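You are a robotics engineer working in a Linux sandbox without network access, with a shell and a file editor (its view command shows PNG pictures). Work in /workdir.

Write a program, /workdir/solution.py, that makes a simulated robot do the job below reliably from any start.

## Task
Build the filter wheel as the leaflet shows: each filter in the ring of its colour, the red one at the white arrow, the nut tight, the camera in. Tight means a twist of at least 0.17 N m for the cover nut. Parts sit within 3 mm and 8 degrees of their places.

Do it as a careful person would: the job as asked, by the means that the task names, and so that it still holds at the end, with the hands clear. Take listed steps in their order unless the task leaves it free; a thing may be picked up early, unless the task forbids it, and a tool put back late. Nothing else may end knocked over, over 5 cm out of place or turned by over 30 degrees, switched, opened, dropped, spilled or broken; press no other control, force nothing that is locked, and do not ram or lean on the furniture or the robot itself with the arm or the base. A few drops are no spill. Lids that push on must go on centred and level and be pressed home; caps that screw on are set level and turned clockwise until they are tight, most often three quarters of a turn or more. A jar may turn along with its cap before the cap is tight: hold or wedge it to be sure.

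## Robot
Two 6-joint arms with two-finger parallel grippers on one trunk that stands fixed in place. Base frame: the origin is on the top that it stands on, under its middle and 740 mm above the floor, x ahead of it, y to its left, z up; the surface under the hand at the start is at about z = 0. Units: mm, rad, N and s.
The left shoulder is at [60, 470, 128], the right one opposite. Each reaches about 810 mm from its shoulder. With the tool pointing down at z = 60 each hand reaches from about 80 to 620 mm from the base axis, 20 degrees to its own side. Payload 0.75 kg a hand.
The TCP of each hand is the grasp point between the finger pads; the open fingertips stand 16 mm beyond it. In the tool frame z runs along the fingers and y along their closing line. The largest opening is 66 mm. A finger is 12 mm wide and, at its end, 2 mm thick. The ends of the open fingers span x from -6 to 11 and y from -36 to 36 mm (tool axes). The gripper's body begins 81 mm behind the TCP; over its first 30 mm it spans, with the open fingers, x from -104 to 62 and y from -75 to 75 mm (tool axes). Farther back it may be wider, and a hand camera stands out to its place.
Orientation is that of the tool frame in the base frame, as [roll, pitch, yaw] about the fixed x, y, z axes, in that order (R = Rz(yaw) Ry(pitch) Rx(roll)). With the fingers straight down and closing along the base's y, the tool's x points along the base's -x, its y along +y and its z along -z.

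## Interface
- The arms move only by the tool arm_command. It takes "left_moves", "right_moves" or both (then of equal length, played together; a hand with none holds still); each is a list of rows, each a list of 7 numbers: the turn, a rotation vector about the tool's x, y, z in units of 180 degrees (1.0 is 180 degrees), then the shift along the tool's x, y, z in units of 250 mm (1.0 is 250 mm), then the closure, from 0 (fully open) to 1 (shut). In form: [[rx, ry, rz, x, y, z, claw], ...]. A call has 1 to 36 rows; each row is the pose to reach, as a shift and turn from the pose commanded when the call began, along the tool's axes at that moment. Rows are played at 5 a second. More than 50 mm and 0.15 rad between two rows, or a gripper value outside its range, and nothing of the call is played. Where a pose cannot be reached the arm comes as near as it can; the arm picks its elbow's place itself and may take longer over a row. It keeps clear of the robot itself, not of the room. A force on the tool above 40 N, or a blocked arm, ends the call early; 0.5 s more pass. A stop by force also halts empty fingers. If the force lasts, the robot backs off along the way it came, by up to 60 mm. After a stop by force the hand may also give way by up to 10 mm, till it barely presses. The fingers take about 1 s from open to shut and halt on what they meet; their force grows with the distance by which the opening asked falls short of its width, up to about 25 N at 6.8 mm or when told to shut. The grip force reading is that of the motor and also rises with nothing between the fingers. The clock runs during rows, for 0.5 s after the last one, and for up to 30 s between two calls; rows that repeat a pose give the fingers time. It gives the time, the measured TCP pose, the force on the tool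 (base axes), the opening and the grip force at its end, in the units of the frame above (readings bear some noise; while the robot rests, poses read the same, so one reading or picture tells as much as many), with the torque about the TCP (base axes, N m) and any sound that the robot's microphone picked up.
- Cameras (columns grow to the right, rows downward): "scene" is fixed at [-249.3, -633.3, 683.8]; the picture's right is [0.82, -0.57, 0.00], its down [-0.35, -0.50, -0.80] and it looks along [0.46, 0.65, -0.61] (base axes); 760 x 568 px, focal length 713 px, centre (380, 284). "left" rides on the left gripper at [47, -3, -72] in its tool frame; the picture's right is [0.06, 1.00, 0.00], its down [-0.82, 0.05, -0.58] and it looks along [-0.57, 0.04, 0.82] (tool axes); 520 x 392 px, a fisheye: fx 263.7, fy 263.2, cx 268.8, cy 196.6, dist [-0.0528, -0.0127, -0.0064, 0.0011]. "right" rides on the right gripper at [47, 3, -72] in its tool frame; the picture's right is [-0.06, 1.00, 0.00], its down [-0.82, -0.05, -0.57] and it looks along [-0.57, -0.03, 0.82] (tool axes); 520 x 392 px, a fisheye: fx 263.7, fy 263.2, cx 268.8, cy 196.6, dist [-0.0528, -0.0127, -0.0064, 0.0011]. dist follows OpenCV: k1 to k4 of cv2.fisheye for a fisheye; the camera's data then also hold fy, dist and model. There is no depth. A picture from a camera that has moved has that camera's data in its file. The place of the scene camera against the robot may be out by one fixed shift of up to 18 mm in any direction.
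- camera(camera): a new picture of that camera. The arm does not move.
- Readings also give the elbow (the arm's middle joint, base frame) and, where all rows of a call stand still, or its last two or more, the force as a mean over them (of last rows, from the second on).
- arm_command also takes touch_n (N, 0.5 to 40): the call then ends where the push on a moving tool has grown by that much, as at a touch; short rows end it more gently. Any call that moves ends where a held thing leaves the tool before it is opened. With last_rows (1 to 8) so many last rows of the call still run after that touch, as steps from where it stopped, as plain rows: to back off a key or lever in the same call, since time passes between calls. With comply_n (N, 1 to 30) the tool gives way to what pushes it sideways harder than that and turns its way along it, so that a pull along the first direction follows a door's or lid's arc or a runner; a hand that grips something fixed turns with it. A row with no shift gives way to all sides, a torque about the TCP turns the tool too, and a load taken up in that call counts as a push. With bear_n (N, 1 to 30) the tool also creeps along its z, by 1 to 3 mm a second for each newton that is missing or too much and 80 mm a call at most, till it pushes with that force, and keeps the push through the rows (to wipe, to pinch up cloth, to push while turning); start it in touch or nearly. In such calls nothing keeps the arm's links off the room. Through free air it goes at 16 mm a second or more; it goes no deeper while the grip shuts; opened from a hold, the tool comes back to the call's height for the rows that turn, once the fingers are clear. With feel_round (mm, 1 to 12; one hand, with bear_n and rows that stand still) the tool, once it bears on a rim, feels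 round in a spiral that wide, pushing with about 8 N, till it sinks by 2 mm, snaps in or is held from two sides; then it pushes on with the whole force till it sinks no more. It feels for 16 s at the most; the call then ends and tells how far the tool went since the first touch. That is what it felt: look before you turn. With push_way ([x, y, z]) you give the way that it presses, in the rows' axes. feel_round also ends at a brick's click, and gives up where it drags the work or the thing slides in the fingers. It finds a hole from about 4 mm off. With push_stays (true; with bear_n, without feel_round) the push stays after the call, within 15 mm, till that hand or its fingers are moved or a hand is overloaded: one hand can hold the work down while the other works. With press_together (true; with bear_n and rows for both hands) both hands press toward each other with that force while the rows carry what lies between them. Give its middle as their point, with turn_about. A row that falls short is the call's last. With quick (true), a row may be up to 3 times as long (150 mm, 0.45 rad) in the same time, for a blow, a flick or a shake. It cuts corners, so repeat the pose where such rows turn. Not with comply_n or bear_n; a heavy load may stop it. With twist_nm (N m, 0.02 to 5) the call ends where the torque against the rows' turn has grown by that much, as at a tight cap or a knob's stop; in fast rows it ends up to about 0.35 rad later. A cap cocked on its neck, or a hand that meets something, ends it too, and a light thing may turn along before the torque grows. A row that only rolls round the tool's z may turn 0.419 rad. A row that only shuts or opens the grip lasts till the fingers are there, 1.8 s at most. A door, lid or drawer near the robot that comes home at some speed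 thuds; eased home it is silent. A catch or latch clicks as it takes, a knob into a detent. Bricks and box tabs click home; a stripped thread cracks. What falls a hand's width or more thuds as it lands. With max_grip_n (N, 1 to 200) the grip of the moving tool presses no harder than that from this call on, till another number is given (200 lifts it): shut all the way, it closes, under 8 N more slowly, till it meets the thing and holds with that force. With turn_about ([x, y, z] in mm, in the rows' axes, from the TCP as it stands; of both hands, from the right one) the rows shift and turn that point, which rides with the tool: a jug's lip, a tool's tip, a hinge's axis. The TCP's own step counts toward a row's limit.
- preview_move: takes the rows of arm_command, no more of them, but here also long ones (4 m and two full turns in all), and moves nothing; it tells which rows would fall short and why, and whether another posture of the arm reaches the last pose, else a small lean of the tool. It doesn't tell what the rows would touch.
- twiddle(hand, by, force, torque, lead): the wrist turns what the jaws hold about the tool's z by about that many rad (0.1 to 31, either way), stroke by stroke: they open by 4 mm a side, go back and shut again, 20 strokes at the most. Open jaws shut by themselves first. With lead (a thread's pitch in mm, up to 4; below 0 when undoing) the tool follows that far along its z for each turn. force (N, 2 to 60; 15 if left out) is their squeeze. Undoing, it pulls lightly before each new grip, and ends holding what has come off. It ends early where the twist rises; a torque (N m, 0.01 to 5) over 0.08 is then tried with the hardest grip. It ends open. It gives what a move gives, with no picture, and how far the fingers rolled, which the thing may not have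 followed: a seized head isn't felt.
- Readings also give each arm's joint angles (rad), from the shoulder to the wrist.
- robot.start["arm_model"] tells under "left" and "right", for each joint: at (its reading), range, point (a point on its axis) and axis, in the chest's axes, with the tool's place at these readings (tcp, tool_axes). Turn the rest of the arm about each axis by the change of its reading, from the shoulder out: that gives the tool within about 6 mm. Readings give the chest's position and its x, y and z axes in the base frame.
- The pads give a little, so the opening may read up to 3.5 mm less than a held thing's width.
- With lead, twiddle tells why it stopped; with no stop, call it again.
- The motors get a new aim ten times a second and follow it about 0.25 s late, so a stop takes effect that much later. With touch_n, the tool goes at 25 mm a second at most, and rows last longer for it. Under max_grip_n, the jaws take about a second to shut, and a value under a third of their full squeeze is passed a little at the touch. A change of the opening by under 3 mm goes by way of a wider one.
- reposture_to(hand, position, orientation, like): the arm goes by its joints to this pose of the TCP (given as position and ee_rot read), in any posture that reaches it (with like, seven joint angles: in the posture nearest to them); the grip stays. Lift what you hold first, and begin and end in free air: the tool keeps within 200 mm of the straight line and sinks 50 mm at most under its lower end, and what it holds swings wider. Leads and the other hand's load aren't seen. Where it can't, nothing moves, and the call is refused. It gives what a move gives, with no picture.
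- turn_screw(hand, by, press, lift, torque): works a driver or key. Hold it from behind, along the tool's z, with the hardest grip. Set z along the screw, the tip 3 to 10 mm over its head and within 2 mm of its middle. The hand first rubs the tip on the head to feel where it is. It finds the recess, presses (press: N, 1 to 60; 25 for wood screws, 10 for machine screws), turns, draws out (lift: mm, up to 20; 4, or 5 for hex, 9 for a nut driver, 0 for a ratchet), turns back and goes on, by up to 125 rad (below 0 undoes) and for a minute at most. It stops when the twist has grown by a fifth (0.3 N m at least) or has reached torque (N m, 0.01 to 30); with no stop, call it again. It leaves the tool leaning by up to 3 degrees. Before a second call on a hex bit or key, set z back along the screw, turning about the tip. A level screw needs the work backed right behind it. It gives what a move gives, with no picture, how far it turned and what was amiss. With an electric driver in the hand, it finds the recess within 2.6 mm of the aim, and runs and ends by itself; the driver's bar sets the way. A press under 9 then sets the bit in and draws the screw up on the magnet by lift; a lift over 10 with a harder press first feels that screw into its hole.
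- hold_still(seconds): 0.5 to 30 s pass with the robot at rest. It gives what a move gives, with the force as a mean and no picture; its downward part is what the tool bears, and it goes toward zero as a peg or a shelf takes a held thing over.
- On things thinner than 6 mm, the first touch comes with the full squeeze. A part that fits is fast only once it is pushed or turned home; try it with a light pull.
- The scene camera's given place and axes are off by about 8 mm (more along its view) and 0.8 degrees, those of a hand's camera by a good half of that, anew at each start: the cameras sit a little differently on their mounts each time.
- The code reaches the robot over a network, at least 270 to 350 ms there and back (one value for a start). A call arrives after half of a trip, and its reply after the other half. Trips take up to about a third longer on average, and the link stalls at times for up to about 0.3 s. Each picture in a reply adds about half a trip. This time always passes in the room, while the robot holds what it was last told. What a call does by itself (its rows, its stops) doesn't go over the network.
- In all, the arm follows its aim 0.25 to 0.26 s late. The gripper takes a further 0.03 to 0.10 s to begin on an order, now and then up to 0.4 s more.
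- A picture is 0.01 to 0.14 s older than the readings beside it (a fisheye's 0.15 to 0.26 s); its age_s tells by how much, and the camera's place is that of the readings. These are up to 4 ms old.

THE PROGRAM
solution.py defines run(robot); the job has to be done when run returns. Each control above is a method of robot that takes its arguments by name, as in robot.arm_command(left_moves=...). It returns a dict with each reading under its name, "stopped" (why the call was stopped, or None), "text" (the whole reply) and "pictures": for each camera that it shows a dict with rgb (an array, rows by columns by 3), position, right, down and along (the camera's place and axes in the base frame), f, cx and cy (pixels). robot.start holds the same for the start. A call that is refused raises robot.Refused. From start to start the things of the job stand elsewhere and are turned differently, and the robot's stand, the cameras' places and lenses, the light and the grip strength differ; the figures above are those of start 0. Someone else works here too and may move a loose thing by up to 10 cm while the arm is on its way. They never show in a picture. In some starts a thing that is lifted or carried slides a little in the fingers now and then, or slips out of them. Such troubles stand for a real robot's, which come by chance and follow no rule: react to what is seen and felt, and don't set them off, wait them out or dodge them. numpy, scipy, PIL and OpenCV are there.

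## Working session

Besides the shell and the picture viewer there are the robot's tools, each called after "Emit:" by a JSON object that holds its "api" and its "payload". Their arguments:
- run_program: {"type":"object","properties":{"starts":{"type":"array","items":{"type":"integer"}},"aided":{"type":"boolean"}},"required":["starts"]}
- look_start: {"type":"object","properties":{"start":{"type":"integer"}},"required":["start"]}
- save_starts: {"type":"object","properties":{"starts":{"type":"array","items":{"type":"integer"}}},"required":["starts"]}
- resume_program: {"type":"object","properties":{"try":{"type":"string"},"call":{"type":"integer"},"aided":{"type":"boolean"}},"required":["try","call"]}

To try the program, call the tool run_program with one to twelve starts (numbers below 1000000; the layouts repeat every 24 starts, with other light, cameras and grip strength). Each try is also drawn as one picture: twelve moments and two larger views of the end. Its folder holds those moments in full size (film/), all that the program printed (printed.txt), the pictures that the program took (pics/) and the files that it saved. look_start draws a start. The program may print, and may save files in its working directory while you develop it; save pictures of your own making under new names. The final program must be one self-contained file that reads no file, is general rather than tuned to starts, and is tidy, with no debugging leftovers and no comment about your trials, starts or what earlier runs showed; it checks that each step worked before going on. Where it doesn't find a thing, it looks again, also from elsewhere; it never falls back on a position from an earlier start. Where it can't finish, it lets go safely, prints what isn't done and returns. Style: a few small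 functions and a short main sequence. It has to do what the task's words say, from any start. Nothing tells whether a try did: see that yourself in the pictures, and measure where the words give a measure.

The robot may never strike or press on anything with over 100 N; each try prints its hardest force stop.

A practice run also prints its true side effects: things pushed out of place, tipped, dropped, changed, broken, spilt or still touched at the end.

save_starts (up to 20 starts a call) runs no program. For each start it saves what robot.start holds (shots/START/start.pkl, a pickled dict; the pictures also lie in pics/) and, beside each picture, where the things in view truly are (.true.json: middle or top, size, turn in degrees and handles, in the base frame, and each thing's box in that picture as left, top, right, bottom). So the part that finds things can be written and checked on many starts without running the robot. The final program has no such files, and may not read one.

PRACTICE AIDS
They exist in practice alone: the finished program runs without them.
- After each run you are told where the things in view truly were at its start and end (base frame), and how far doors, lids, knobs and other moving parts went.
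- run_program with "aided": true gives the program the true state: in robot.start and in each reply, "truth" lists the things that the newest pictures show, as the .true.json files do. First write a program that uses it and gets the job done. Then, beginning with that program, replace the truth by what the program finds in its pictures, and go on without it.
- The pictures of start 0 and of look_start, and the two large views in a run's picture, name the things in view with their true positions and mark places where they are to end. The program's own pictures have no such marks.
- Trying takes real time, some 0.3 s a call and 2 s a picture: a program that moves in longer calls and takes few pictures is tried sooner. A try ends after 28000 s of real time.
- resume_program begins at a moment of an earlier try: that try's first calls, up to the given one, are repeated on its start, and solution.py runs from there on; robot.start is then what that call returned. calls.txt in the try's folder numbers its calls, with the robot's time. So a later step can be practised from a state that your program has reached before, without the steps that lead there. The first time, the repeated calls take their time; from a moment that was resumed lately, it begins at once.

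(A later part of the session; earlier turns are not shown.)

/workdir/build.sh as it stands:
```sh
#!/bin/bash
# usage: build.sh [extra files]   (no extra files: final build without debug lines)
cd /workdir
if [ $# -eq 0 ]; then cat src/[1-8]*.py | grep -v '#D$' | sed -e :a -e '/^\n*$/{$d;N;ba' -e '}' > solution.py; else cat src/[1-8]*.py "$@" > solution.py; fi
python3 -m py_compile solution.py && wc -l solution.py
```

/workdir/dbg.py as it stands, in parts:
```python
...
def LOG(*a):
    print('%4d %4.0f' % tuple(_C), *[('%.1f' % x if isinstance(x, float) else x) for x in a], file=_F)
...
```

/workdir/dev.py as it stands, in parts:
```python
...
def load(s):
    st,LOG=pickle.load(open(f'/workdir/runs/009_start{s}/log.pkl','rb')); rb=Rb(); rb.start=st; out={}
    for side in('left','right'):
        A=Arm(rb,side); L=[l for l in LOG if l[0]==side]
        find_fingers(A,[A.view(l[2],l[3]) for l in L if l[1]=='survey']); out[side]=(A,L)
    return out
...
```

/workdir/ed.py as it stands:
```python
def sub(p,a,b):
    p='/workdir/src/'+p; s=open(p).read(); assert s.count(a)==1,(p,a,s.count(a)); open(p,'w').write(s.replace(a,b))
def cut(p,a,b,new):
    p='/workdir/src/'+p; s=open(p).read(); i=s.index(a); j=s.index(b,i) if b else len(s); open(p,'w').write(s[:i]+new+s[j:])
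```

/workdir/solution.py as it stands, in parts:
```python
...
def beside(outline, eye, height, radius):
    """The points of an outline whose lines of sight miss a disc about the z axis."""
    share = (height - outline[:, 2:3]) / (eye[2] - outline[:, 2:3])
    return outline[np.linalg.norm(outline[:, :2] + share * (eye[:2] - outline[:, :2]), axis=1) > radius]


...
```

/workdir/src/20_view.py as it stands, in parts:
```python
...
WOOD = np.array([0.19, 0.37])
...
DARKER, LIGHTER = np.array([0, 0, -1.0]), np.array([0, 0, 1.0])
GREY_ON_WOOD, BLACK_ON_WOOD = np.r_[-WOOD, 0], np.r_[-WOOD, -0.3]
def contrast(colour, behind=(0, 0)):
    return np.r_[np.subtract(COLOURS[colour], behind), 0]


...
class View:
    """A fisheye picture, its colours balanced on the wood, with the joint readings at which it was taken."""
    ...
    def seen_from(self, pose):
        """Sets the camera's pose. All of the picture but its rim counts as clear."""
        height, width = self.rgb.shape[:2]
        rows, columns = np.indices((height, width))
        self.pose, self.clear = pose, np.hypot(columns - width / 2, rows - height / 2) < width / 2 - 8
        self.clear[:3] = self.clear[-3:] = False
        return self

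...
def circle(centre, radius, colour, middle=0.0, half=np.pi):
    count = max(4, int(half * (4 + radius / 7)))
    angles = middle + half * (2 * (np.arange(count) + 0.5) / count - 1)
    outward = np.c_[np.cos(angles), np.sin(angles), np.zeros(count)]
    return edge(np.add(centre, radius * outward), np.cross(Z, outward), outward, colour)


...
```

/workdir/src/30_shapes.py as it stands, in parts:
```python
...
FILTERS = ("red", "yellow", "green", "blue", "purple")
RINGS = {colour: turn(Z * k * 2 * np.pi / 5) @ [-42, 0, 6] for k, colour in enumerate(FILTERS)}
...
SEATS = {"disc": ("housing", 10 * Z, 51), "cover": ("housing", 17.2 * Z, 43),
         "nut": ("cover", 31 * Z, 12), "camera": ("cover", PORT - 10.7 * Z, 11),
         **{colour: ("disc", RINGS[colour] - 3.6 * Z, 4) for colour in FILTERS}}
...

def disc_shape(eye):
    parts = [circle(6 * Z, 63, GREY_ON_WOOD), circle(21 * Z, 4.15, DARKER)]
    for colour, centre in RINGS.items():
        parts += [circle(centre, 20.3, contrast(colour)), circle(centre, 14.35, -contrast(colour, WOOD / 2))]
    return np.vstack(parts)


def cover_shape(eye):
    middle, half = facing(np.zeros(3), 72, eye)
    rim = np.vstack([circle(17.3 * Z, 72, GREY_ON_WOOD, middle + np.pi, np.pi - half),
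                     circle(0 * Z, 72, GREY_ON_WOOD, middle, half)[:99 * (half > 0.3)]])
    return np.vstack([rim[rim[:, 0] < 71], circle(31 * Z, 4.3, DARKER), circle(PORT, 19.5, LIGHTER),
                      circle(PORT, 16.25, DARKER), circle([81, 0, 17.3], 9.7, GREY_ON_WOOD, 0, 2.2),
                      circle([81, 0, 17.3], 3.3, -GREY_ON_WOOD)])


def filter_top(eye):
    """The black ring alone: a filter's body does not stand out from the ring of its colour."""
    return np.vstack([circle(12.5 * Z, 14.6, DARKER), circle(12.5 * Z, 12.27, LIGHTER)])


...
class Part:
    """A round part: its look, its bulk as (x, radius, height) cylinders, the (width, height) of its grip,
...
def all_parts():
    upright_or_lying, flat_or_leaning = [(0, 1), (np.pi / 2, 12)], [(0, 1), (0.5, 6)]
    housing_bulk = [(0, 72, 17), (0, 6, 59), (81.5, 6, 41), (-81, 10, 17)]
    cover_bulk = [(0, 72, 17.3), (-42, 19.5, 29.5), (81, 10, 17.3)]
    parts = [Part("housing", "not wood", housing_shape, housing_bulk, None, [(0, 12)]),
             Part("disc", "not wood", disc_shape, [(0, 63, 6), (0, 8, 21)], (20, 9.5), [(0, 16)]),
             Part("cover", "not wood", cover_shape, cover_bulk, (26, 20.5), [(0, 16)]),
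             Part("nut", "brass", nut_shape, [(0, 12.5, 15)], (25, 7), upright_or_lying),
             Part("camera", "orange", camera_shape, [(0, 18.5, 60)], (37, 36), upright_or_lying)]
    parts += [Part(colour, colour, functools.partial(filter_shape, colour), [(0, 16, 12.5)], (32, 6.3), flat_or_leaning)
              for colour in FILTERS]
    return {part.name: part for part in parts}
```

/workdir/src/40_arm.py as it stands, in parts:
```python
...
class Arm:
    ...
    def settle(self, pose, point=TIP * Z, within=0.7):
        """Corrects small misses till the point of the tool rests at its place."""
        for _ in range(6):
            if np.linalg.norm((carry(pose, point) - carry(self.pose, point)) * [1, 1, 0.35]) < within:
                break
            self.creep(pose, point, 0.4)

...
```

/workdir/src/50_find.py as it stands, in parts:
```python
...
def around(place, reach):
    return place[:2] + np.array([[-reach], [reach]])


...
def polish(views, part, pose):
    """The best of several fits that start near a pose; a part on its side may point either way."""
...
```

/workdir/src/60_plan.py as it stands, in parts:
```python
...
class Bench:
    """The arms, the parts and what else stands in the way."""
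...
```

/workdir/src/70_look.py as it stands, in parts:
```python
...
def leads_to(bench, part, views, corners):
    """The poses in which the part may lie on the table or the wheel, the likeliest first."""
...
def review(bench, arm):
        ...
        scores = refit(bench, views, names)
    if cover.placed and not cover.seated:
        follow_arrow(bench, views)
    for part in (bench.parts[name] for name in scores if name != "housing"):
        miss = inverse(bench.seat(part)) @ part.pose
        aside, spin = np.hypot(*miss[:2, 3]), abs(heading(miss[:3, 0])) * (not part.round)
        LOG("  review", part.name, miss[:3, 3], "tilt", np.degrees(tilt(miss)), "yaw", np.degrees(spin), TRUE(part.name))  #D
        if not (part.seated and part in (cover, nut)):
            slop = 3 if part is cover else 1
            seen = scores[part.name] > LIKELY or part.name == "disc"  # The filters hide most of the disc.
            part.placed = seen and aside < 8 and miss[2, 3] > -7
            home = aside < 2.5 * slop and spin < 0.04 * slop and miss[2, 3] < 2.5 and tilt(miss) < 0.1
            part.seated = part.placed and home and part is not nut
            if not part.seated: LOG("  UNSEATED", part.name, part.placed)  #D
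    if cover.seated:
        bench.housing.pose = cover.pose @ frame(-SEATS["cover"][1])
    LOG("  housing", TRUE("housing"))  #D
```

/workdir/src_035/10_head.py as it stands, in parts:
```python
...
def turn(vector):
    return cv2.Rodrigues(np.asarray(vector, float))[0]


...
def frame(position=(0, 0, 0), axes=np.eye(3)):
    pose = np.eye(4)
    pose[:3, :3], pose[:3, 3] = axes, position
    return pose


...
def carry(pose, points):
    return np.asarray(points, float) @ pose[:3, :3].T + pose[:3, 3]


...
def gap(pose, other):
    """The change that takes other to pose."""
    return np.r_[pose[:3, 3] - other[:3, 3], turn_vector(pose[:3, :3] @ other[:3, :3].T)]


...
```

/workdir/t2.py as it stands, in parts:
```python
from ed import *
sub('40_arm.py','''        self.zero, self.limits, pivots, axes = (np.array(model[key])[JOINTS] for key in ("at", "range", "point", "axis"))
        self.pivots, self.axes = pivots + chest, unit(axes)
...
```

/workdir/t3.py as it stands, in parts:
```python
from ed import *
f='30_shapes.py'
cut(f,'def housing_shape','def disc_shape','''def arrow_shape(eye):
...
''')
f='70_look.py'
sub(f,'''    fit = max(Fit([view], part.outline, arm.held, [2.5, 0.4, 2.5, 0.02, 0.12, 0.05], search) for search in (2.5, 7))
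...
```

```bash
cd /workdir && ls runs | tail -15 && d=$(ls -d runs/038*120* | head -1) && echo $d && grep -n "=====\|TROUBLE\|review disc\|find disc\|UNSEATED" $d/log.txt | cut -c1-220 | head -70; cat stage3.py; cat dbg.py
```

```text
037_start101
037_start102
037_start113
037_start116
037_start117
038_start120
038_start121
038_start122
038_start123
038_start128
038_start129
038_start130
038_start131
038_start133
038_start134
runs/038_start120
11:  73  151 ===== disc 1
12:  77  189 find disc [284.9 129.1  11.7] 0.83 [284.2 129.1  19.8] tilt 0.5 2 | [284.1 129.   20.1] tilt 0.4 | [284.3 129.2  19.7] tilt 0.5
16:  89  214 TROUBLE the hand does not get to the disc part
17:  94  225 ===== disc 2
18:  98  233 find disc [284.2 129.1  12.4] 0.83 [284.1 129.2  19.5] tilt 0.3 2 | [283.9 129.1  19.6] tilt 0.5 | [284.3 129.3  19.5] tilt 0.4
42: 158  341   review disc [-0.2  0.3 -0.5] tilt 0.6 yaw 1.7 None
44: 158  341 ===== purple 1
62: 193  400   review disc [-0.4  0.2 -0.3] tilt 0.6 yaw 1.4 None
64: 193  400 ===== blue 1
85: 232  464   review disc [-0.3  0.  -0.5] tilt 0.4 yaw 2.2 None
87: 232  464 ===== green 1
112: 272  528   review disc [-0.4  0.1 -0.3] tilt 0.5 yaw 2.2 None
114: 272  528 ===== yellow 1
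142: 310  590   review disc [-0.4  0.  -0.3] tilt 0.3 yaw 2.3 None
143: 310  590   UNSEATED disc True
145: 310  590 ===== disc 3
146: 315  607 find disc [265.9 -37.7  20.2] 0.44 [266. -38.  28.] tilt 0.1 0
147: 356  691 TROUBLE the disc part is nowhere to be seen
148: 358  702 ===== disc 4
159: 363  714   review disc [-0.4  0.2 -0.2] tilt 0.5 yaw 2.4 None
160: 363  714   UNSEATED disc True
162: 369  731 find disc [265.9 -37.6  20.4] 0.47 [265.8 -37.8  28. ] tilt 0.7 0
163: 410  817 TROUBLE the disc part is nowhere to be seen
164: 412  829 ===== disc 5
175: 417  840   review disc [-0.4  0.2 -0.3] tilt 0.4 yaw 2.4 None
176: 417  840   UNSEATED disc True
178: 423  860 find disc [265.9 -37.6  20.6] 0.43 [265.6 -37.6  28.2] tilt 0.3 0
179: 464  944 TROUBLE the disc part is nowhere to be seen
180: 466  955 ===== disc 6
191: 471  967   review disc [-0.4  0.1 -0.4] tilt 0.4 yaw 2.4 None
192: 471  967   UNSEATED disc True
194: 477  987 find disc [266.1 -37.4  20.6] 0.49 [265.6 -38.3  28.5] tilt 0.3 0
195: 518 1070 TROUBLE the disc part is nowhere to be seen
196: 520 1082 ===== disc 7
207: 525 1094   review disc [-0.3  0.2 -0.6] tilt 0.7 yaw 2.4 None
208: 525 1094   UNSEATED disc True
210: 531 1114 find disc [265.8 -37.4  20.2] 0.42 [265.9 -38.1  28.9] tilt 0.4 0
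211: 572 1201 TROUBLE the disc part is nowhere to be seen
212: 574 1211 ===== disc 8
223: 578 1222   review disc [-0.5 -0.1 -0.6] tilt 0.1 yaw 2.1 None
225: 578 1222 ===== red 1
255: 619 1287   review disc [-0.3  0.  -0.2] tilt 0.4 yaw 2.2 None
257: 619 1287 ===== cover 1
270: 625 1305   review disc [-0.1 -0.3  0.1] tilt 0.6 yaw 2.0 None
300: 672 1382 ===== nut 1
308: 694 1424 TROUBLE the right hand was stopped in row 13 (right hand): the held thing left the tool; the commanded pose is now the measured one
309: 700 1436 ===== nut 2
322: 730 1500 ===== nut 3
398: 879 1774 TROUBLE the nut slips out of the fingers
399: 886 1790 ===== camera 1

_insert, _spun = insert, []
def insert(bench, arm, part):
    if part.name != "cover" or _spun: return _insert(bench, arm, part)
    _spun.append(1); seat = Bench.seat; off = np.radians(np.random.default_rng(int(time.time())).choice([-12, -9.5, 9.5, 12, 6, -6]))
    LOG("STAGED yaw", np.degrees(off)); Bench.seat = lambda self, p: seat(self, p) @ frame(axes=turn(Z * off * (p.name == "cover")))
    try: return _insert(bench, arm, part)
    finally: Bench.seat = seat
_screw = screw
def screw(*a): raise KeyError("end of test")


import os, pickle, time
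np.set_printoptions(suppress=True, precision=1, linewidth=200)
_N = {'housing': 'wheel housing', 'disc': 'filter disc', 'cover': 'wheel cover', 'nut': 'cover nut', 'camera': 'planet camera', **{c: c + ' filter' for c in FILTERS}}
_T, _S, _C = {}, [], [0, 0.0]
_F = open('log.txt', 'w', buffering=1)
def LOG(*a):
    print('%4d %4.0f' % tuple(_C), *[('%.1f' % x if isinstance(x, float) else x) for x in a], file=_F)
def ERR(bench, part, pose):
    c = carry(pose, Z * {'disc': 10.5, 'cover': 15.5, 'housing': 29.5}.get(part.name, part.height / 2))
    t, h = _T.get(_N[part.name]), _T.get('wheel housing')
    s = 'tilt %.1f' % np.degrees(tilt(pose))
    if t is None or h is None: return '%s %s' % (c, s)
    H = bench.housing.pose
    c = carry(frame([264.6, h['centre'][1], 9]) @ inverse(H), c)
    return 'err %s %s/%d' % (c - t['centre'], s, t['tilt'])
def TRUE(name):
    t = _T.get(_N[name]); return t and (t['centre'], t['yaw'], t['tilt'], t['foot_top_z'])
def SHOT(tag, view, part, fit):
    _S.append((_C[0], tag, part.name, view.picture, view.pose, view.clear.copy(), None if fit is None else (fit.pose, fit.score)))
def SAVE(bench):
    keep = [(a.robot, a.reply) for a in bench.arms], bench.troubles, [p.outline for p in bench.parts.values()]
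    d = dict(arms=[{k: v for k, v in vars(a).items() if k not in ('robot', 'reply', 'load')} for a in bench.arms], board=bench.board, clutter=bench.clutter,
             parts={n: {k: getattr(p, k) for k in ('pose', 'leads', 'placed', 'seated')} for n, p in bench.parts.items()})
    _K[_C[0]] = pickle.dumps(d); pickle.dump(_K, open('ckpt.pkl', 'wb'))
_P, _K = [], {}
def PLAYED(*a): _P.append((_C[0],) + a)
class _Robot:
    def __init__(self, robot):
        self._r, self.start, self.Refused = robot, robot.start, robot.Refused
        for t in robot.start.get('truth', []): _T[t['name']] = t
    def __getattr__(self, name):
        def call(**k):
            _C[0] += 1
            r = getattr(self._r, name)(**k)
            for t in r.get('truth') or []: _T[t['name']] = t
            _C[1] = r.get('clock', _C[1])
            if r.get('stopped') or name not in ('arm_command', 'camera', 'preview_move') or 'feel_round' in k or 'sound' in r['text'].lower() or 'hear' in r['text'].lower():
                LOG('   >', name, ' '.join(l for l in r['text'].split('\n') if not l.startswith(('left_', 'right_', 'chest', 'clock', 'left joints', 'right joints')))[:500])
            return r
        return call
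_run = run
def run(robot):
    t0 = time.process_time()
    try: _run(_Robot(robot))
    except Exception:
        import traceback; LOG(traceback.format_exc()); print('EXC', traceback.format_exc()[-200:])
    finally:
        LOG('cpu', time.process_time() - t0); pickle.dump(_S, open('shots.pkl', 'wb')); pickle.dump({k: v for k, v in robot.start.items()}, open('start.pkl', 'wb'))
```

```bash
cd /workdir && d=$(ls -d runs/038*134* | head -1) && echo $d && cat $d/printed.txt | head -20; grep -n -B14 -A6 "TROUBLE" $d/log.txt | cut -c1-200 | head -90
```

```text
runs/038_start134
Trying again: the left hand was stopped in row 10 (left hand): the held thing left the tool; the commanded pose is now the measured one
Trying again: the cover part is not properly in the fingers
Trying again: the right hand was stopped in row 6 (right hand): the force on the tool changed by as much as was asked; the commanded pose now lies on the row's line, as far along as the tool got
Trying again: the nut part is not properly in the fingers
The filter wheel is built.
198- 424  713   review yellow [ 0.5 -0.1 -0.6] tilt 1.1 yaw 0.0 None
199- 424  713   review green [ 0.5 -0.1 -0.4] tilt 1.2 yaw 0.0 None
200- 424  713   review blue [ 0.4 -0.6 -0.3] tilt 0.2 yaw 0.0 None
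201- 424  713   review purple [-0.3 -0.6 -0.1] tilt 0.6 yaw 0.0 None
202- 424  713   review disc [-0.4  0.3 -0.3] tilt 0.5 yaw 0.9 None
203- 424  713   housing None
204- 424  713 ===== red 1
205- 428  721 find red [190.8 303.4  14.9] 0.85 [191.3 303.8  14.1] tilt 1.4 2 | [191.3 303.7  14.2] tilt 1.4 | [191.3 304.   14. ] tilt 3.2
206- 429  721 cost 7.3 lean 0.0 None
207- 431  728 hover 0.83 0.86 [190.9 303.5  15.4] tilt 1.0
208- 438  738 at grip [-0.1  0.3 -0.7  0.4  0.3  0.1]
209- 440  740 in hand red 0.77 [-0.8 -0.2 -0.9 -0.1 -0.5 -0. ] open 30.4
210- 442  742 in hand red 0.74 [-0.5 -0.   0.4  0.2 -1.1  0. ] open 30.4
211- 444  747    > arm_command stopped in row 10 (left hand): the held thing left the tool; the commanded pose is now the measured one
212: 444  747 TROUBLE the left hand was stopped in row 10 (left hand): the held thing left the tool; the commanded pose is now the measured one
213- 450  759 ===== red 2
214- 454  768   refit yellow 0.91 [ 0.2 -0.8 -0.8 -0.4  0.1  0. ]
215- 454  768   refit green 0.75 [ 0.3 -0.7 -0.7 -0.8  0.5  0. ]
216- 454  768   refit blue 0.94 [ 0.5 -0.2 -0.5  0.3 -1.   0. ]
217- 454  768   refit purple 0.93 [ 0.4 -0.2 -0.6  0.1 -0.9  0. ]
218- 454  768   refit disc 0.76 [ 0.  -0.2 -0.  -0.  -0.1 -0.1]
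--
265- 525  912   refit housing 0.89 [ 0.3 -0.3 -0.1  0.2 -0.2 -0.3]
266- 525  912   review red [-0.6 -0.5 -1.6] tilt 0.7 yaw 0.0 None
267- 525  912   review yellow [ 0.6 -0.8 -1.7] tilt 1.1 yaw 0.0 None
268- 525  912   review green [ 1.2 -0.6 -1.4] tilt 0.9 yaw 0.0 None
269- 525  912   review blue [ 1.1 -0.2 -1.4] tilt 1.0 yaw 0.0 None
270- 525  912   review purple [ 0.   0.  -1.4] tilt 1.1 yaw 0.0 None
271- 525  912   review disc [-0.4  0.5  0. ] tilt 0.5 yaw 0.8 None
272- 525  912   housing None
273- 529  920 find cover [ 153.5 -277.7   16. ] 0.83 [ 155.3 -278.3   23.3] tilt 6.3 2 | [ 154.9 -278.1   23.6] tilt 6.2 | [ 155.3 -278.5   23.8] tilt 6.5
274- 530  920 cost 1.4 lean 0.0 None
275- 533  932 hover 0.80 0.89 [ 154.9 -278.1   23.7] tilt 6.4
276- 537  940 at grip [-0.   0.3  0.7 -0.  -0.3 -0.3]
277- 539  941 in hand cover 0.81 [-0.5 -0.5 -1.   0.3 -0.2  0.2] open 25.4
278- 541  943 in hand cover 0.10 [-0.4 -0.   0.8 -0.5 -2.4 10.4] open 0.0
279: 541  943 TROUBLE the cover part is not properly in the fingers
280- 542  945    > arm_command stopped in row 1 (right hand): the held thing left the tool; the commanded pose is now the measured one
281- 548  959 ===== cover 2
282- 552  966 find cover [ 155.9 -276.1   17.6] 0.82 [ 152.9 -278.2   23.5] tilt 6.6 2 | [ 152.9 -277.8   23.5] tilt 6.4 | [ 153.1 -278.5   23.3] tilt 6.7
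283- 556  980   refit red 0.88 [ 0.1 -0.7  2.7 -0.1 -0.6 -0. ]
284- 556  980   refit yellow 0.91 [-0.6 -0.2  2.3 -0.5  0.6 -0. ]
285- 556  980   refit green 0.90 [-1.7 -0.5  2.5 -0.3  2.2 -0. ]
--
313- 611 1075   arrow 0.84 [ 0.   0.2 -0.2  0.  -0.   0.3]
314- 611 1075   review cover [-0.2  0.  -1. ] tilt 1.2 yaw 0.0 None
315- 611 1075   housing None
316- 611 1075 ===== nut 1
317- 615 1084 find nut [ 220.6 -411.2   11. ] 0.71 [ 223.6 -413.8    6.8] tilt 2.4 2 | [ 223.3 -413.     8.6] tilt 2.4 | [ 222.8 -414.4   10.3] tilt 1.9 | [ 266.1 -469.6   15.8] tilt 100.4
318- 616 1084   short 0.9 lean 0.0
319- 617 1084   short 1.5 lean 0.0
320- 618 1084   short 1.7 lean 0.0
321- 619 1084   short 16.3 lean 0.0
322- 620 1084   short 19.9 lean 0.0
323- 621 1084   short 20.8 lean 0.0
324- 622 1084 cost 21.3 lean 0.0 None
325- 624 1095 hover 0.69 0.83 [ 223.6 -413.6    6.8] tilt 1.3
326- 628 1103    > arm_command stopped in row 6 (right hand): the force on the tool changed by as much as was asked; the commanded pose now lies on the row's line, as far along as the tool got
327: 628 1103 TROUBLE the right hand was stopped in row 6 (right hand): the force on the tool changed by as much as was asked; the commanded pose now lies on the row's line, as far along as the tool g
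328- 634 1112 ===== nut 2
329- 638 1118 find nut [ 223.5 -413.6    8.8] 0.76 [ 223.1 -413.7    7.2] tilt 2.6 2 | [ 223.8 -412.5    9.5] tilt 3.5 | [ 222.7 -413.8    8.2] tilt 1.9 | [ 309.  -535.5   17.3] tilt 101.9
330- 639 1118   short 1.6 lean 0.0
331- 640 1118   short 2.5 lean 0.0
332- 641 1118   short 2.5 lean 0.0
333- 642 1118   short 2.7 lean 0.0
334- 643 1118 cost 7.5 lean 0.0 None
335- 645 1127 hover 0.70 0.79 [ 223.2 -413.5    7.7] tilt 1.2
336- 655 1142 at grip [ 0.5  0.7  1.6 -0.1 -0.4 -0. ]
337- 656 1143    > arm_command stops so far: 1, the hardest at 44 N stopped in row 1 (right hand): the force on the tool passed its limit at 44 N (the readings are from after the stop); the commanded 
338- 657 1143 in hand nut 0.17 [-2.9  0.1 -1.8  0.2  5.6 -0.1] open 37.0
339: 657 1143 TROUBLE the nut part is not properly in the fingers
340- 664 1152 in hand nut 0.11 [-0.2  0.  -0.1  0.1  0.4 -0. ] open 23.1
341- 666 1156     down 4.3 [ 0.9  1.4  3.4 -0.1 -0.   0.2] [0.9, 0.8, 1.5]
342- 667 1157     down 1.3 [ 0.3  0.5  2.1 -0.3  0.1 -0.2] [-2.2, 0.7, 6.3]
343- 668 1158     down -1.7 [ 0.8  0.9  1.2 -0.3  0.1  0.4] [-2.8, -3.4, 16.2]
344- 672 1167 ===== nut 3
345- 676 1176   refit cover 0.65 [0.2 0.1 1.  0.5 0.4 0.2]
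```

```bash
cd /workdir && d=runs/038_start134 && ls $d $d/film | head -40; sed -n '620,660p' $d/calls.txt | cut -c1-260; sed -n '345,375p' $d/log.txt | cut -c1-200; sed -n 337p $d/log.txt
```

```text
runs/038_start134:
calls.txt
ckpt.pkl
film
film.png
log.txt
pics
printed.txt
shots.pkl
solution.py
start.pkl

runs/038_start134/film:
00_0s.png
01_34s.png
02_87s.png
03_133s.png
04_253s.png
05_353s.png
06_544s.png
07_744s.png
08_925s.png
09_1084s.png
10_1335s.png
11_1492s.png
620 1090.3 s preview_move
621 1090.6 s preview_move
622 1090.9 s preview_move
623 1095.0 s arm_command
624 1095.3 s camera
625 1097.5 s arm_command
626 1099.1 s arm_command
627 1100.3 s arm_command
628 1102.6 s arm_command
629 1103.6 s arm_command
630 1104.6 s arm_command
631 1106.5 s arm_command
632 1108.3 s arm_command
633 1109.6 s arm_command
634 1112.2 s arm_command
635 1114.8 s arm_command
636 1115.2 s camera
637 1118.0 s arm_command
638 1118.3 s camera
639 1121.9 s preview_move
640 1122.2 s preview_move
641 1122.6 s preview_move
642 1122.9 s preview_move
643 1123.3 s preview_move
644 1127.0 s arm_command
645 1127.3 s camera
646 1129.3 s arm_command
647 1131.0 s arm_command
648 1132.2 s arm_command
649 1134.2 s arm_command
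650 1135.5 s arm_command
651 1136.7 s arm_command
652 1137.9 s arm_command
653 1139.1 s arm_command
654 1140.3 s arm_command
655 1141.6 s arm_command
656 1142.6 s arm_command
657 1142.9 s camera
658 1144.2 s arm_command
659 1145.8 s arm_command
660 1147.4 s arm_command
 676 1176   refit cover 0.65 [0.2 0.1 1.  0.5 0.4 0.2]
 676 1176   review cover [0.2 0.1 1. ] tilt 0.7 yaw 0.2 None
 676 1176   housing None
 680 1185 REVERSED
 680 1185 find nut [ 200.5 -249.3   18.2] 0.86 [ 196.1 -257.4   15.7] tilt 1.4 2 | [ 195.6 -256.5   21.3] tilt 172.8 | [ 195.9 -257.2   14.8] tilt 3.2
 681 1185 cost 0.6 lean 0.0 None
 683 1196 hover 0.80 0.81 [ 195.9 -257.5   15.8] tilt 1.1
 686 1202 at grip [ 0.4  0.2 -0.7 -0.1  0.3  0.1]
 688 1204 in hand nut 0.85 [ 0.1 -0.2 -1.6 -0.4  0.2  0. ] open 23.8
 690 1206 in hand nut 0.85 [-0.3 -0.   0.2 -0.1 -0.6 -0. ] open 23.8
 692 1210 in hand nut 0.89 [ 0.2  0.  -0.6 -0.1 -0.7 -0. ] open 23.8
 692 1210   refit cover 0.63 [-0.5 -0.2 -0.2 -0.6  0.3  0.1]
 695 1215 over seat [-0.4  0.  15.2 -0.2  0.3  0.2] None None
 696 1216     down 12.2 [-0.4  0.5 13.  -0.2  0.3  0.2] [0.9, 0.3, 1.8]
 697 1217     down 9.2 [ 0.4  0.4 10.1 -0.2 -0.  -0.3] [0.0, 1.1, 0.7]
 698 1218     down 6.2 [ 0.3  0.7  6.7 -0.2 -0.   0.2] [1.2, 0.3, 4.7]
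 699 1220     down 3.2 [ 0.3  0.7  6.7 -0.2 -0.   0.2] [1.8, 0.2, 8.2]
 700 1223   turned -0.21 twist 0.09 [0.3, 0.5, 7.6] 23.8 32.8 None
 701 1226   turned 1.29 twist 0.05 [0.7, -0.2, 11.1] 23.8 33.3 None
 702 1229   turned 2.78 twist 0.09 [2.3, 1.1, 10.7] 23.8 33.2 None
 703 1230   turned 2.90 twist 0.05 [1.9, 1.9, 9.1] 23.8 32.9 None
 704 1231 stroke 0.09 5.5
 708 1238 regrip 0.67 [-2.2 -2.7 -3.4 -0.8 -0.4  0. ] 5.3 None None
 716 1248 in hand nut 0.72 [ 0.9 -0.1  0.2 -0.  -0.4  0. ] open 23.8
 717 1253   turned -1.35 twist 0.08 [-0.8, -1.4, 7.6] 23.8 32.8 None
 718 1257   turned 0.15 twist 0.04 [-0.4, -1.7, 11.9] 23.8 32.8 None
 719 1260   turned 1.65 twist 0.08 [-0.9, -2.3, 8.0] 23.8 32.8 None
 720 1263   turned 2.90 twist 0.08 [-1.6, -3.4, 10.1] 23.8 33.0 None
 721 1264 stroke 0.08 3.1
 725 1271 regrip 0.58 [ 1.  -1.2 -1.7  1.2  0.2 -0. ] 3.6 None None
 733 1280 in hand nut 0.85 [ 0.7 -0.2 -0.5 -0.3 -1.3  0. ] open 23.8
 656 1143    > arm_command stops so far: 1, the hardest at 44 N stopped in row 1 (right hand): the force on the tool passed its limit at 44 N (the readings are from after the stop); the commanded pose is now the measured one
```

```bash
cd /workdir && cat sh.py && python3 sh.py 038_start134 find,hover,hand nut 200 610 660
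```

```text
from dev import *
# usage: sh.py rundir [tags] [names] [box] [from] [to]
P=all_parts(); ims=[]
a=sys.argv+['']*6
for d in a[1].split(','):
  for c,tag,n,pic,pose,clear,fit in pickle.load(open(f'runs/{d}/shots.pkl','rb')):
    if (a[2] and tag not in a[2].split(',')) or (a[3] and n not in a[3].split(',')) or c<int(a[5] or 0) or c>int(a[6] or 99999): continue
    v=View(pic).seen_from(pose); v.clear=clear; box=int(a[4] or 70)
    ims.append(draw(v,[(P[n].shape,fit[0])] if fit else [],sc=min(3,140/box) if box else 1,box=box if fit and box else None,txt='%d %s %s %.2f'%(c,tag,n,fit[1] if fit else 0)))
print(len(ims)); grid(ims[:20],5 if int(a[4] or 70) else 3)
7
```

View /workdir/v/a.png

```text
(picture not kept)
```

View /workdir/runs/038_start134/film/09_1084s.png

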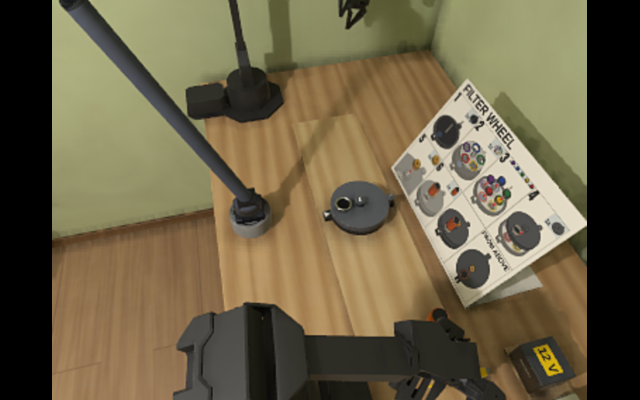

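```bash
cd /workdir && python3 sh.py 038_start134 find,hover,hand nut 120 610 660; python3 - <<'E'
import pickle,numpy as np
from PIL import Image
S=[s for s in pickle.load(open('/workdir/runs/038_start134/shots.pkl','rb')) if 620<s[0]<660 and s[1] in('hover','hand')]
print([(s[0],s[1]) for s in S])
Image.fromarray(np.hstack([s[3]['rgb'] for s in S[:3]])).save('/workdir/v/b.png')
E
```

```text
7
[(624, 'hover'), (645, 'hover'), (657, 'hand')]
```

View /workdir/v/b.png

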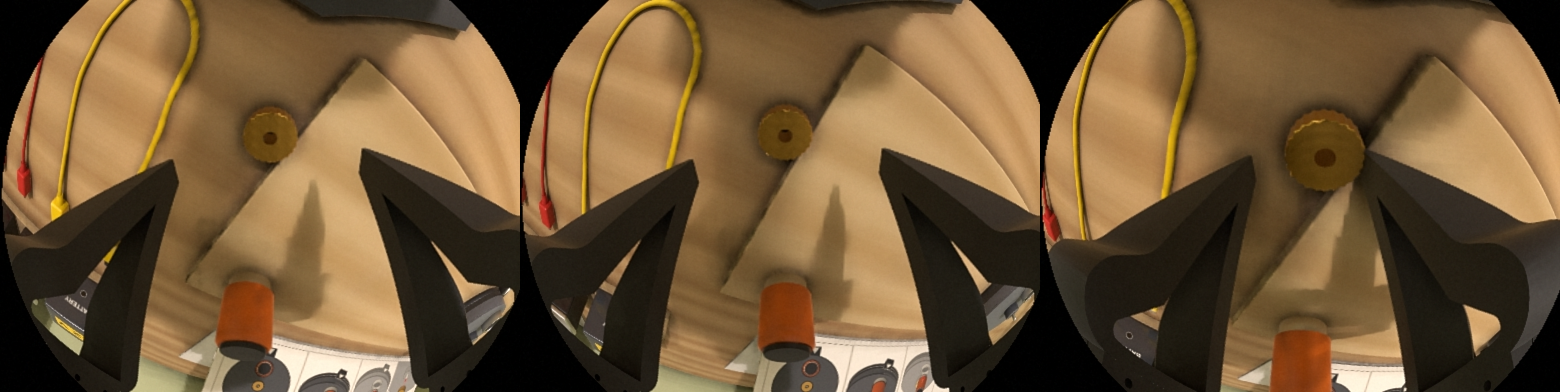

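```bash
cd /workdir && for d in runs/03[3-8]*; do [ -f $d/log.txt ] && echo $(basename $d) $(grep "review disc" $d/log.txt | sed 's/.*yaw \([0-9.]*\).*/\1/' | head -9); done; grep -n "def sub" -A12 ed.py; cat dev.py | head -40
```

```text
033_start17 0.0 0.1 0.2 0.1 0.4 0.3 0.0 0.3 0.1
033_start18 0.0 0.1 0.0 0.1 0.0 0.1 0.5 0.6 0.5
033_start20 0.0 0.0 0.3 0.0 0.1 0.1 0.0 0.0 0.0
033_start21 0.1 0.3 0.4 0.3 0.4 0.3 0.1 0.3 0.4
034_start58 0.1 0.1 0.1 0.1 0.6 0.1 0.1 0.4
034_start59 0.0 0.1 0.8 0.6 0.0 0.2 0.2
034_start61 0.3 0.3 0.4 0.5 0.4 0.3 0.4 0.0 0.4
034_start62 0.1 0.2 0.1 0.1 0.1 0.0 0.5
034_start67 0.0 0.3 0.2 0.1 0.0 0.2 0.1
034_start70 0.4 0.4 1.2 1.7 2.1 2.1 2.1 2.0
034_start71 0.4 0.3 0.3 0.4 0.4 0.4 0.6 0.8
034_start73 0.2 0.1 0.1 0.2 0.2 0.1 0.4
034_start74 0.2 0.1 0.3 0.1 0.2 0.1 0.4
034_start75 0.1 0.2 0.5 0.5 0.7 0.7 1.0 0.9
035_start72 0.1 0.3 0.1 0.2 0.2 0.3 0.2
035_start76
035_start77
035_start78
035_start79
035_start80 0.1 0.1 0.0 0.0 0.1 0.0 0.2 0.2
035_start81 0.2 0.1 0.3 0.3 0.2 0.1 0.3
035_start84
035_start87
035_start88 0.3 0.4 0.2 0.0 0.1 0.7 0.8
035_start89
035_start90 0.1 0.1 0.2 0.1 0.2 0.0 0.1
036_start100 0.3 0.3 0.2 0.1 1.4 1.6 2.0
036_start101 0.0 0.1 0.0 0.1 0.1 0.1 0.2
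036_start102 0.2 0.0 0.1 0.1 0.2 0.0 0.1 0.6
036_start103 0.0 0.1 0.0 0.1 0.1 0.0 0.2 0.0
036_start108 0.1 0.1 0.3 0.6 0.4 0.1 0.2
036_start111 0.2 0.3 0.3 0.0 0.1 0.2 0.1
036_start113 0.3 0.0 0.3 0.3 0.0 0.2 0.2
036_start116 0.3 0.1 0.1 0.0 0.3 0.3 0.0
036_start117 0.2 0.1 0.0 0.1 0.2 0.1 0.4
037_start101 0.3 0.4 0.5 0.5 0.3 0.0 0.3 0.3
037_start102 0.2 0.1 0.0 0.2 0.4 0.3 0.2
037_start113 0.1 0.1 0.1 0.2 0.0 0.1 0.2
037_start116 0.1 0.2 0.3 0.0 0.1 0.1 0.4
037_start117 0.1 0.4 0.1 0.0 0.0 0.2 0.1
038_start120 1.7 1.4 2.2 2.2 2.3 2.4 2.4 2.4 2.4
038_start121 0.2 0.2 0.8 0.8 0.8 0.5 0.3 0.3 0.5
038_start122 0.6 0.5 0.5 0.5 0.6 0.6 1.1
038_start123 0.2 0.2 0.0 0.1 0.2 0.1 0.2
038_start128 0.3 0.3 0.1 0.2 0.2 0.1 0.4 0.3
038_start129 0.2 0.1 0.3 0.2 0.3 0.3 0.4
038_start130 0.1 0.1 0.1 0.1 0.0 0.1 0.4
038_start131 0.4 0.1 0.2 0.0 0.1 0.2 0.1
038_start133 0.1 0.1 0.1 0.1 0.1 0.2 0.6
038_start134 0.0 0.1 0.4 1.0 1.1 0.9 0.8 0.6 0.8
1:def sub(p,a,b):
2-    p='/workdir/src/'+p; s=open(p).read(); assert s.count(a)==1,(p,a,s.count(a)); open(p,'w').write(s.replace(a,b))
3-def cut(p,a,b,new):
4-    p='/workdir/src/'+p; s=open(p).read(); i=s.index(a); j=s.index(b,i) if b else len(s); open(p,'w').write(s[:i]+new+s[j:])
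import glob,pickle,json,sys,time
for f in sorted(glob.glob('/workdir/src/[1-8]*.py')): exec(compile(open(f).read(),f,'exec'))
np.set_printoptions(suppress=True,precision=2,linewidth=180)
def campose(p):
    return frame(p['position'],Rotation.from_matrix(np.array([p['right'],p['down'],p['along']]).T).as_matrix())
def draw(view,items,sc=2,box=None,txt=''):
    im=(255*(view.rgb[...,::-1]/255.)**0.8).astype(np.uint8); im[~view.clear]=im[~view.clear]//2+40
    im=cv2.resize(im,None,fx=sc,fy=sc,interpolation=cv2.INTER_CUBIC); U=[]
    for shape,pose in items:
        u=view.project(carry(pose,shape(carry(inverse(pose),view.pose[:3,3]))[:,:3])); U.append(u)
        for a in u: cv2.circle(im,(int((a[0]+.5)*sc*16),int((a[1]+.5)*sc*16)),12,(255,0,255),-1,cv2.LINE_AA,4)
    if np.isscalar(box):
        c=np.clip(np.median(np.vstack(U),0),[box,box],[520-box,392-box]); box=[c[0]-box,c[1]-box,c[0]+box,c[1]+box]
    if box is not None: box=[int(b*sc) for b in box]; im=im[box[1]:box[3],box[0]:box[2]]
    im=np.ascontiguousarray(im[::-1,::-1]); cv2.putText(im,txt,(2,12),0,0.42,(0,255,255),1); return im
def grid(ims,cols,fn='v/a.png'):
    h=max(i.shape[0] for i in ims); w=max(i.shape[1] for i in ims); rows=(len(ims)+cols-1)//cols
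    M=np.zeros((rows*h,cols*w,3),np.uint8)
    for k,i in enumerate(ims):
        r,c=divmod(k,cols); M[r*h:r*h+i.shape[0],c*w:c*w+i.shape[1]]=i
    cv2.imwrite(fn,M)
class Rb: pass
def truth(s):
    T={}
    for c in ['scene','left','right']:
        for t in json.load(open(f'/workdir/shots/{s%24}/pics/000_{c}.true.json'))['things']: T.setdefault(t['name'],t)
    N={'housing':'wheel housing','disc':'filter disc','cover':'wheel cover','nut':'cover nut','camera':'planet camera',**{c:c+' filter' for c in FILTERS},'leaflet':'filter wheel leaflet'}
    return {k:T.get(n) for k,n in N.items()}
SS=[25,27,28,29,31,36,37,39,40,44,46,47]
NAMES={'housing':'wheel housing','disc':'filter disc','cover':'wheel cover','nut':'cover nut','camera':'planet camera',**{c:c+' filter' for c in FILTERS}}
def load(s):
    st,LOG=pickle.load(open(f'/workdir/runs/009_start{s}/log.pkl','rb')); rb=Rb(); rb.start=st; out={}
    for side in('left','right'):
        A=Arm(rb,side); L=[l for l in LOG if l[0]==side]
        find_fingers(A,[A.view(l[2],l[3]) for l in L if l[1]=='survey']); out[side]=(A,L)
    return out
def crop(v,c,half,n=130):
    u=v.project(np.array(c,float)); d=np.linalg.norm(v.pose[:3,3]-c); w=int(2*half*264/d)
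    im=cv2.getRectSubPix(np.uint8(v.rgb),(w,w),tuple(map(float,u)))[::-1,::-1,::-1]
    return cv2.resize(im,(n,n),interpolation=cv2.INTER_CUBIC)
```

```bash
cd /workdir && python3 - <<'E'
from ed import *
cut('30_shapes.py','def disc_shape(eye):','def cover_shape','''def disc_shape(filters, eye):
    """Each ring shows its hole, or the top of its filter once that is in."""
    parts = [circle(6 * Z, 63, GREY_ON_WOOD), circle(21 * Z, 4.15, DARKER)]
    for part in filters:
        hole = circle(RINGS[part.name], 14.35, -contrast(part.name, WOOD / 2))
        top = filter_top(eye)[::3] + np.r_[SEATS[part.name][1], np.zeros(9)]
        parts += [circle(RINGS[part.name], 20.3, contrast(part.name)), top if part.seated else hole]
    return np.vstack(parts)


''')
cut('30_shapes.py','    parts = [Part("housing"',None,'''    filters = [Part(name, name, functools.partial(filter_shape, name), [(0, 16, 12.5)], (32, 6.3), flat_or_leaning)
               for name in FILTERS]
    parts = [Part("housing", "not wood", housing_shape, housing_bulk, None, [(0, 12)]),
             Part("disc", "not wood", functools.partial(disc_shape, filters), disc_bulk, (20, 9.5), [(0, 16)]),
             Part("cover", "not wood", cover_shape, cover_bulk, (26, 20.5), [(0, 16)]),
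             Part("nut", "brass", nut_shape, [(0, 12.5, 15)], (25, 7), upright_or_lying),
             Part("camera", "orange", camera_shape, [(0, 18.5, 60)], (37, 36), upright_or_lying)]
    return {part.name: part for part in parts + filters}


''')
sub('30_shapes.py','''    cover_bulk = [(0, 72, 17.3), (-42, 19.5, 29.5), (81, 10, 17.3)]
''','''    disc_bulk, cover_bulk = [(0, 63, 6), (0, 8, 21)], [(0, 72, 17.3), (-42, 19.5, 29.5), (81, 10, 17.3)]
''')
sub('70_look.py','''            slop = 3 if part is cover else 1
''','''            loaded = any(bench.parts[name].placed for name in FILTERS)
            most_aside, most_spin = (7.5, 0.11) if part is cover else (2.5, 0.047 if loaded else 0.025)
''')
sub('70_look.py','aside < 2.5 * slop and spin < 0.04 * slop and','aside < most_aside and spin < most_spin and')
sub('40_arm.py','''        """Corrects small misses till the point of the tool rests at its place."""
        for _ in range(6):
            if np.linalg.norm((carry(pose, point) - carry(self.pose, point)) * [1, 1, 0.35]) < within:
                break
''','''        """Corrects small misses till the point of the tool rests at its place, or the tool bears on something."""
        for _ in range(6):
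            miss = carry(pose, point) - carry(self.pose, point)
            if np.linalg.norm(miss * [1, 1, 0.35]) < within or miss[2] < -1 and self.force[2] > 14:
                break
''')
E
tail -c 300 src/30_shapes.py | cat -A | tail -5; head -3 src/40_arm.py | cat -A
cat > stage4.py <<'E'

_seat, _stage = Bench.seat, {}
def _staged(self, p):
    if not _stage: 
        rng = np.random.default_rng(int(time.time()))
        _stage.update(off=np.radians(rng.choice([-4.5, 4.5, -7, 7])), n=rng.choice([2, 4, 5, 5])); LOG("STAGED", _stage)
    if sum(self.parts[c].seated for c in FILTERS) >= _stage['n']: _stage['off'] = 0
    return _seat(self, p) @ frame(axes=turn(Z * _stage['off'] * (p.name == "disc")))
Bench.seat = _staged
_insert = insert
def insert(bench, arm, part):
    if part.name == "cover": raise KeyError("end of test")
    return _insert(bench, arm, part)
E
./build.sh dbg.py stage4.py
cat > t4.py <<'E'
from dev import *
P=all_parts()
for c in ('yellow','green','blue','purple'): P[c].seated=P[c].placed=True
S=[s for s in pickle.load(open('runs/038_start120/shots.pkl','rb')) if s[1]=='find' and s[2]=='disc' and s[0]>300]
for a,b in zip(S[::2],S[1::2]):
    V=[]
    for c,tag,n,pic,pose,clear,fit in (a,b):
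        v=View(pic).seen_from(pose); v.clear=clear; V.append(v)
    f=polish(V,P['disc'],a[6][0]); print(a[0],a[6][1],f.score,gap(f.pose,a[6][0])*[1,1,1,57,57,57], len(leads_to(type('B',(),dict(parts=P,known=lambda s:[]))(),P['disc'],V[:1],around(f.pose[:3,3],130))))
E
OMP_NUM_THREADS=1 python3 t4.py
```

```text
             Part("nut", "brass", nut_shape, [(0, 12.5, 15)], (25, 7), upright_or_lying),$
             Part("camera", "orange", camera_shape, [(0, 18.5, 60)], (37, 36), upright_or_lying)]$
    return {part.name: part for part in parts + filters}$
$
$
$
$
# ---------------------------------------------------------------- the arms$
1454 solution.py
315 0.4368790328463519 0.6011404976825807 [-0.03 -0.04 -0.09  0.27  0.27  0.02] 1
369 0.4703895870316788 0.6252147218286097 [-0.02  0.06 -0.36  0.46  0.38  0.01] 1
423 0.434488525199737 0.5724364954382448 [ 0.04  0.01 -0.28  0.58  0.37  0.01] 1
477 0.4924347310248739 0.6290950481579191 [ 0.01 -0.12 -0.24  0.17  0.5  -0.1 ] 1
531 0.42481625584841454 0.5872097107122355 [-0.01 -0.11 -0.11 -0.05 -0.03 -0.14] 1
```

```bash
cd /workdir && python3 - <<'E'
from ed import *
cut('30_shapes.py','def disc_shape(filters, eye):','def cover_shape','''def disc_shape(filters, eye):
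    """Each ring shows its hole, or the top of its filter once that is in."""
    parts = [circle(6 * Z, 63, GREY_ON_WOOD), circle(21 * Z, 4.15, DARKER)]
    for part in filters:
        place = SEATS[part.name][1]
        ring, inside = circle(3.6 * Z, 20.3, contrast(part.name)), circle(3.6 * Z, 14.35, -contrast(part.name, WOOD / 2))
        if part.seated:
            ring, inside = beside(ring, eye - place, 10.2, 17), filter_top(eye)[::3]
        parts.append(np.vstack([ring, inside]) + np.r_[place, np.zeros(9)])
    return np.vstack(parts)


''')
import re,glob
for f in sorted(glob.glob('/workdir/src/[1-8]*.py')):
    s=open(f).read().strip('\n')+'\n\n\n'
    open(f,'w').write(s)
E
OMP_NUM_THREADS=1 python3 t4.py; ./build.sh; awk 'length>120{print FILENAME": "FNR": "length}' solution.py; grep -n -B3 -A2 "^# -----" solution.py | head -70
```

```text
315 0.4368790328463519 0.6071846482823753 [-0.07 -0.04  0.01  0.5   0.42  0.08] 1
369 0.4703895870316788 0.6357332257522318 [-0.05  0.06 -0.43  0.32  0.55  0.02] 1
423 0.434488525199737 0.5800127303449041 [ 0.05  0.04 -0.25  0.68  0.21 -0.01] 1
477 0.4924347310248739 0.6339663181884119 [ 0.04 -0.11 -0.05  0.43  0.17 -0.11] 1
531 0.42481625584841454 0.590469205248421 [-0.01 -0.13 -0.11 -0.1   0.02 -0.14] 1
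1361 solution.py
solution.py: 321: 121
17-    """A step did not work."""
18-
19-
20:# ---------------------------------------------------------------- geometry
21-
22-def turn(vector):
--
81-    return frame(pose[:3, 3], swing(pose[:3, 2], Z) @ pose[:3, :3])
82-
83-
84:# ---------------------------------------------------------------- pictures
85-
86-# A colour is (log red/green, log green/blue); a contrast adds log brightness and is inside less outside.
--
166-        return steep * cv2.remap(np.float32(image), np.float32(self.project(places)), None, cv2.INTER_LINEAR)
167-
168-
169:# ---------------------------------------------------------------- outlines and their fit
170-# An outline is rows of: point, tangent, outward direction, contrast.
171-
--
272-        return self.score < other.score
273-
274-
275:# ---------------------------------------------------------------- the parts
276-# Each part's frame has its origin in the middle of its underside.
277-# The white arrow, the red ring and the camera's port lie along -x.
--
410-    return {part.name: part for part in parts + filters}
411-
412-
413:# ---------------------------------------------------------------- the arms
414-
415-JOINTS = [0, 1, 3, 4, 5, 6]
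--
605-        return view
606-
607-
608:# ---------------------------------------------------------------- finding things
609-
610-TABLE, BOARD = np.array([[-60, -600], [560, 620]]), 9
--
742-    return housing
743-
744-
745:# ---------------------------------------------------------------- planning
746-
747-SPINS = np.arange(24) * np.pi / 12
--
923-        arm.move(arm.within_reach(pose), step=25)
924-
925-
926:# ---------------------------------------------------------------- looking
927-
928-# (bearing, roll) of the looks over the table, and (roll, lean, side lean, distance) of the looks at the housing
--
1129-        bench.housing.pose = cover.pose @ frame(-SEATS["cover"][1])
1130-
1131-
1132:# ---------------------------------------------------------------- handling
1133-
1134-TAPS = [np.zeros(6)] * 2 + [np.r_[radius * turn(Z * 2.4 * k)[:, 0], 0, 0, 0.008 * radius * (-1) ** k]
```

```bash
cd /workdir && python3 - <<'E'
from ed import *
cut('30_shapes.py','def disc_shape(filters, eye):','def cover_shape','''def disc_shape(filters, eye):
    """Each ring shows its hole, or the top of its filter once that is in; the housing then hides the rim."""
    parts = [circle(21 * Z, 4.15, DARKER)]
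    if not any(part.seated for part in filters):
        parts.append(circle(6 * Z, 63, GREY_ON_WOOD))
    for part in filters:
        hole = circle(RINGS[part.name], 14.35, -contrast(part.name, WOOD / 2))
        top = filter_top(eye)[::3] + np.r_[SEATS[part.name][1], np.zeros(9)]
        parts += [circle(RINGS[part.name], 20.3, contrast(part.name)), top if part.seated else hole]
    return np.vstack(parts)


''')
E
OMP_NUM_THREADS=1 python3 t4.py; ./build.sh dbg.py stage4.py
```

```text
315 0.4368790328463519 0.6754842737311646 [ 0.05  0.02 -0.39  0.17  0.31 -0.01] 1
369 0.4703895870316788 0.7301848269885121 [-0.01  0.14 -0.5   0.7   0.35  0.  ] 1
423 0.434488525199737 0.6574895101590351 [ 0.1   0.15 -0.61  0.42  0.22 -0.05] 1
477 0.4924347310248739 0.7028418633338213 [ 0.09  0.01 -0.45  0.68 -0.25 -0.16] 1
531 0.42481625584841454 0.6705843741492866 [ 0.03 -0.12 -0.24 -0.02  0.12 -0.14] 1
1454 solution.py
```

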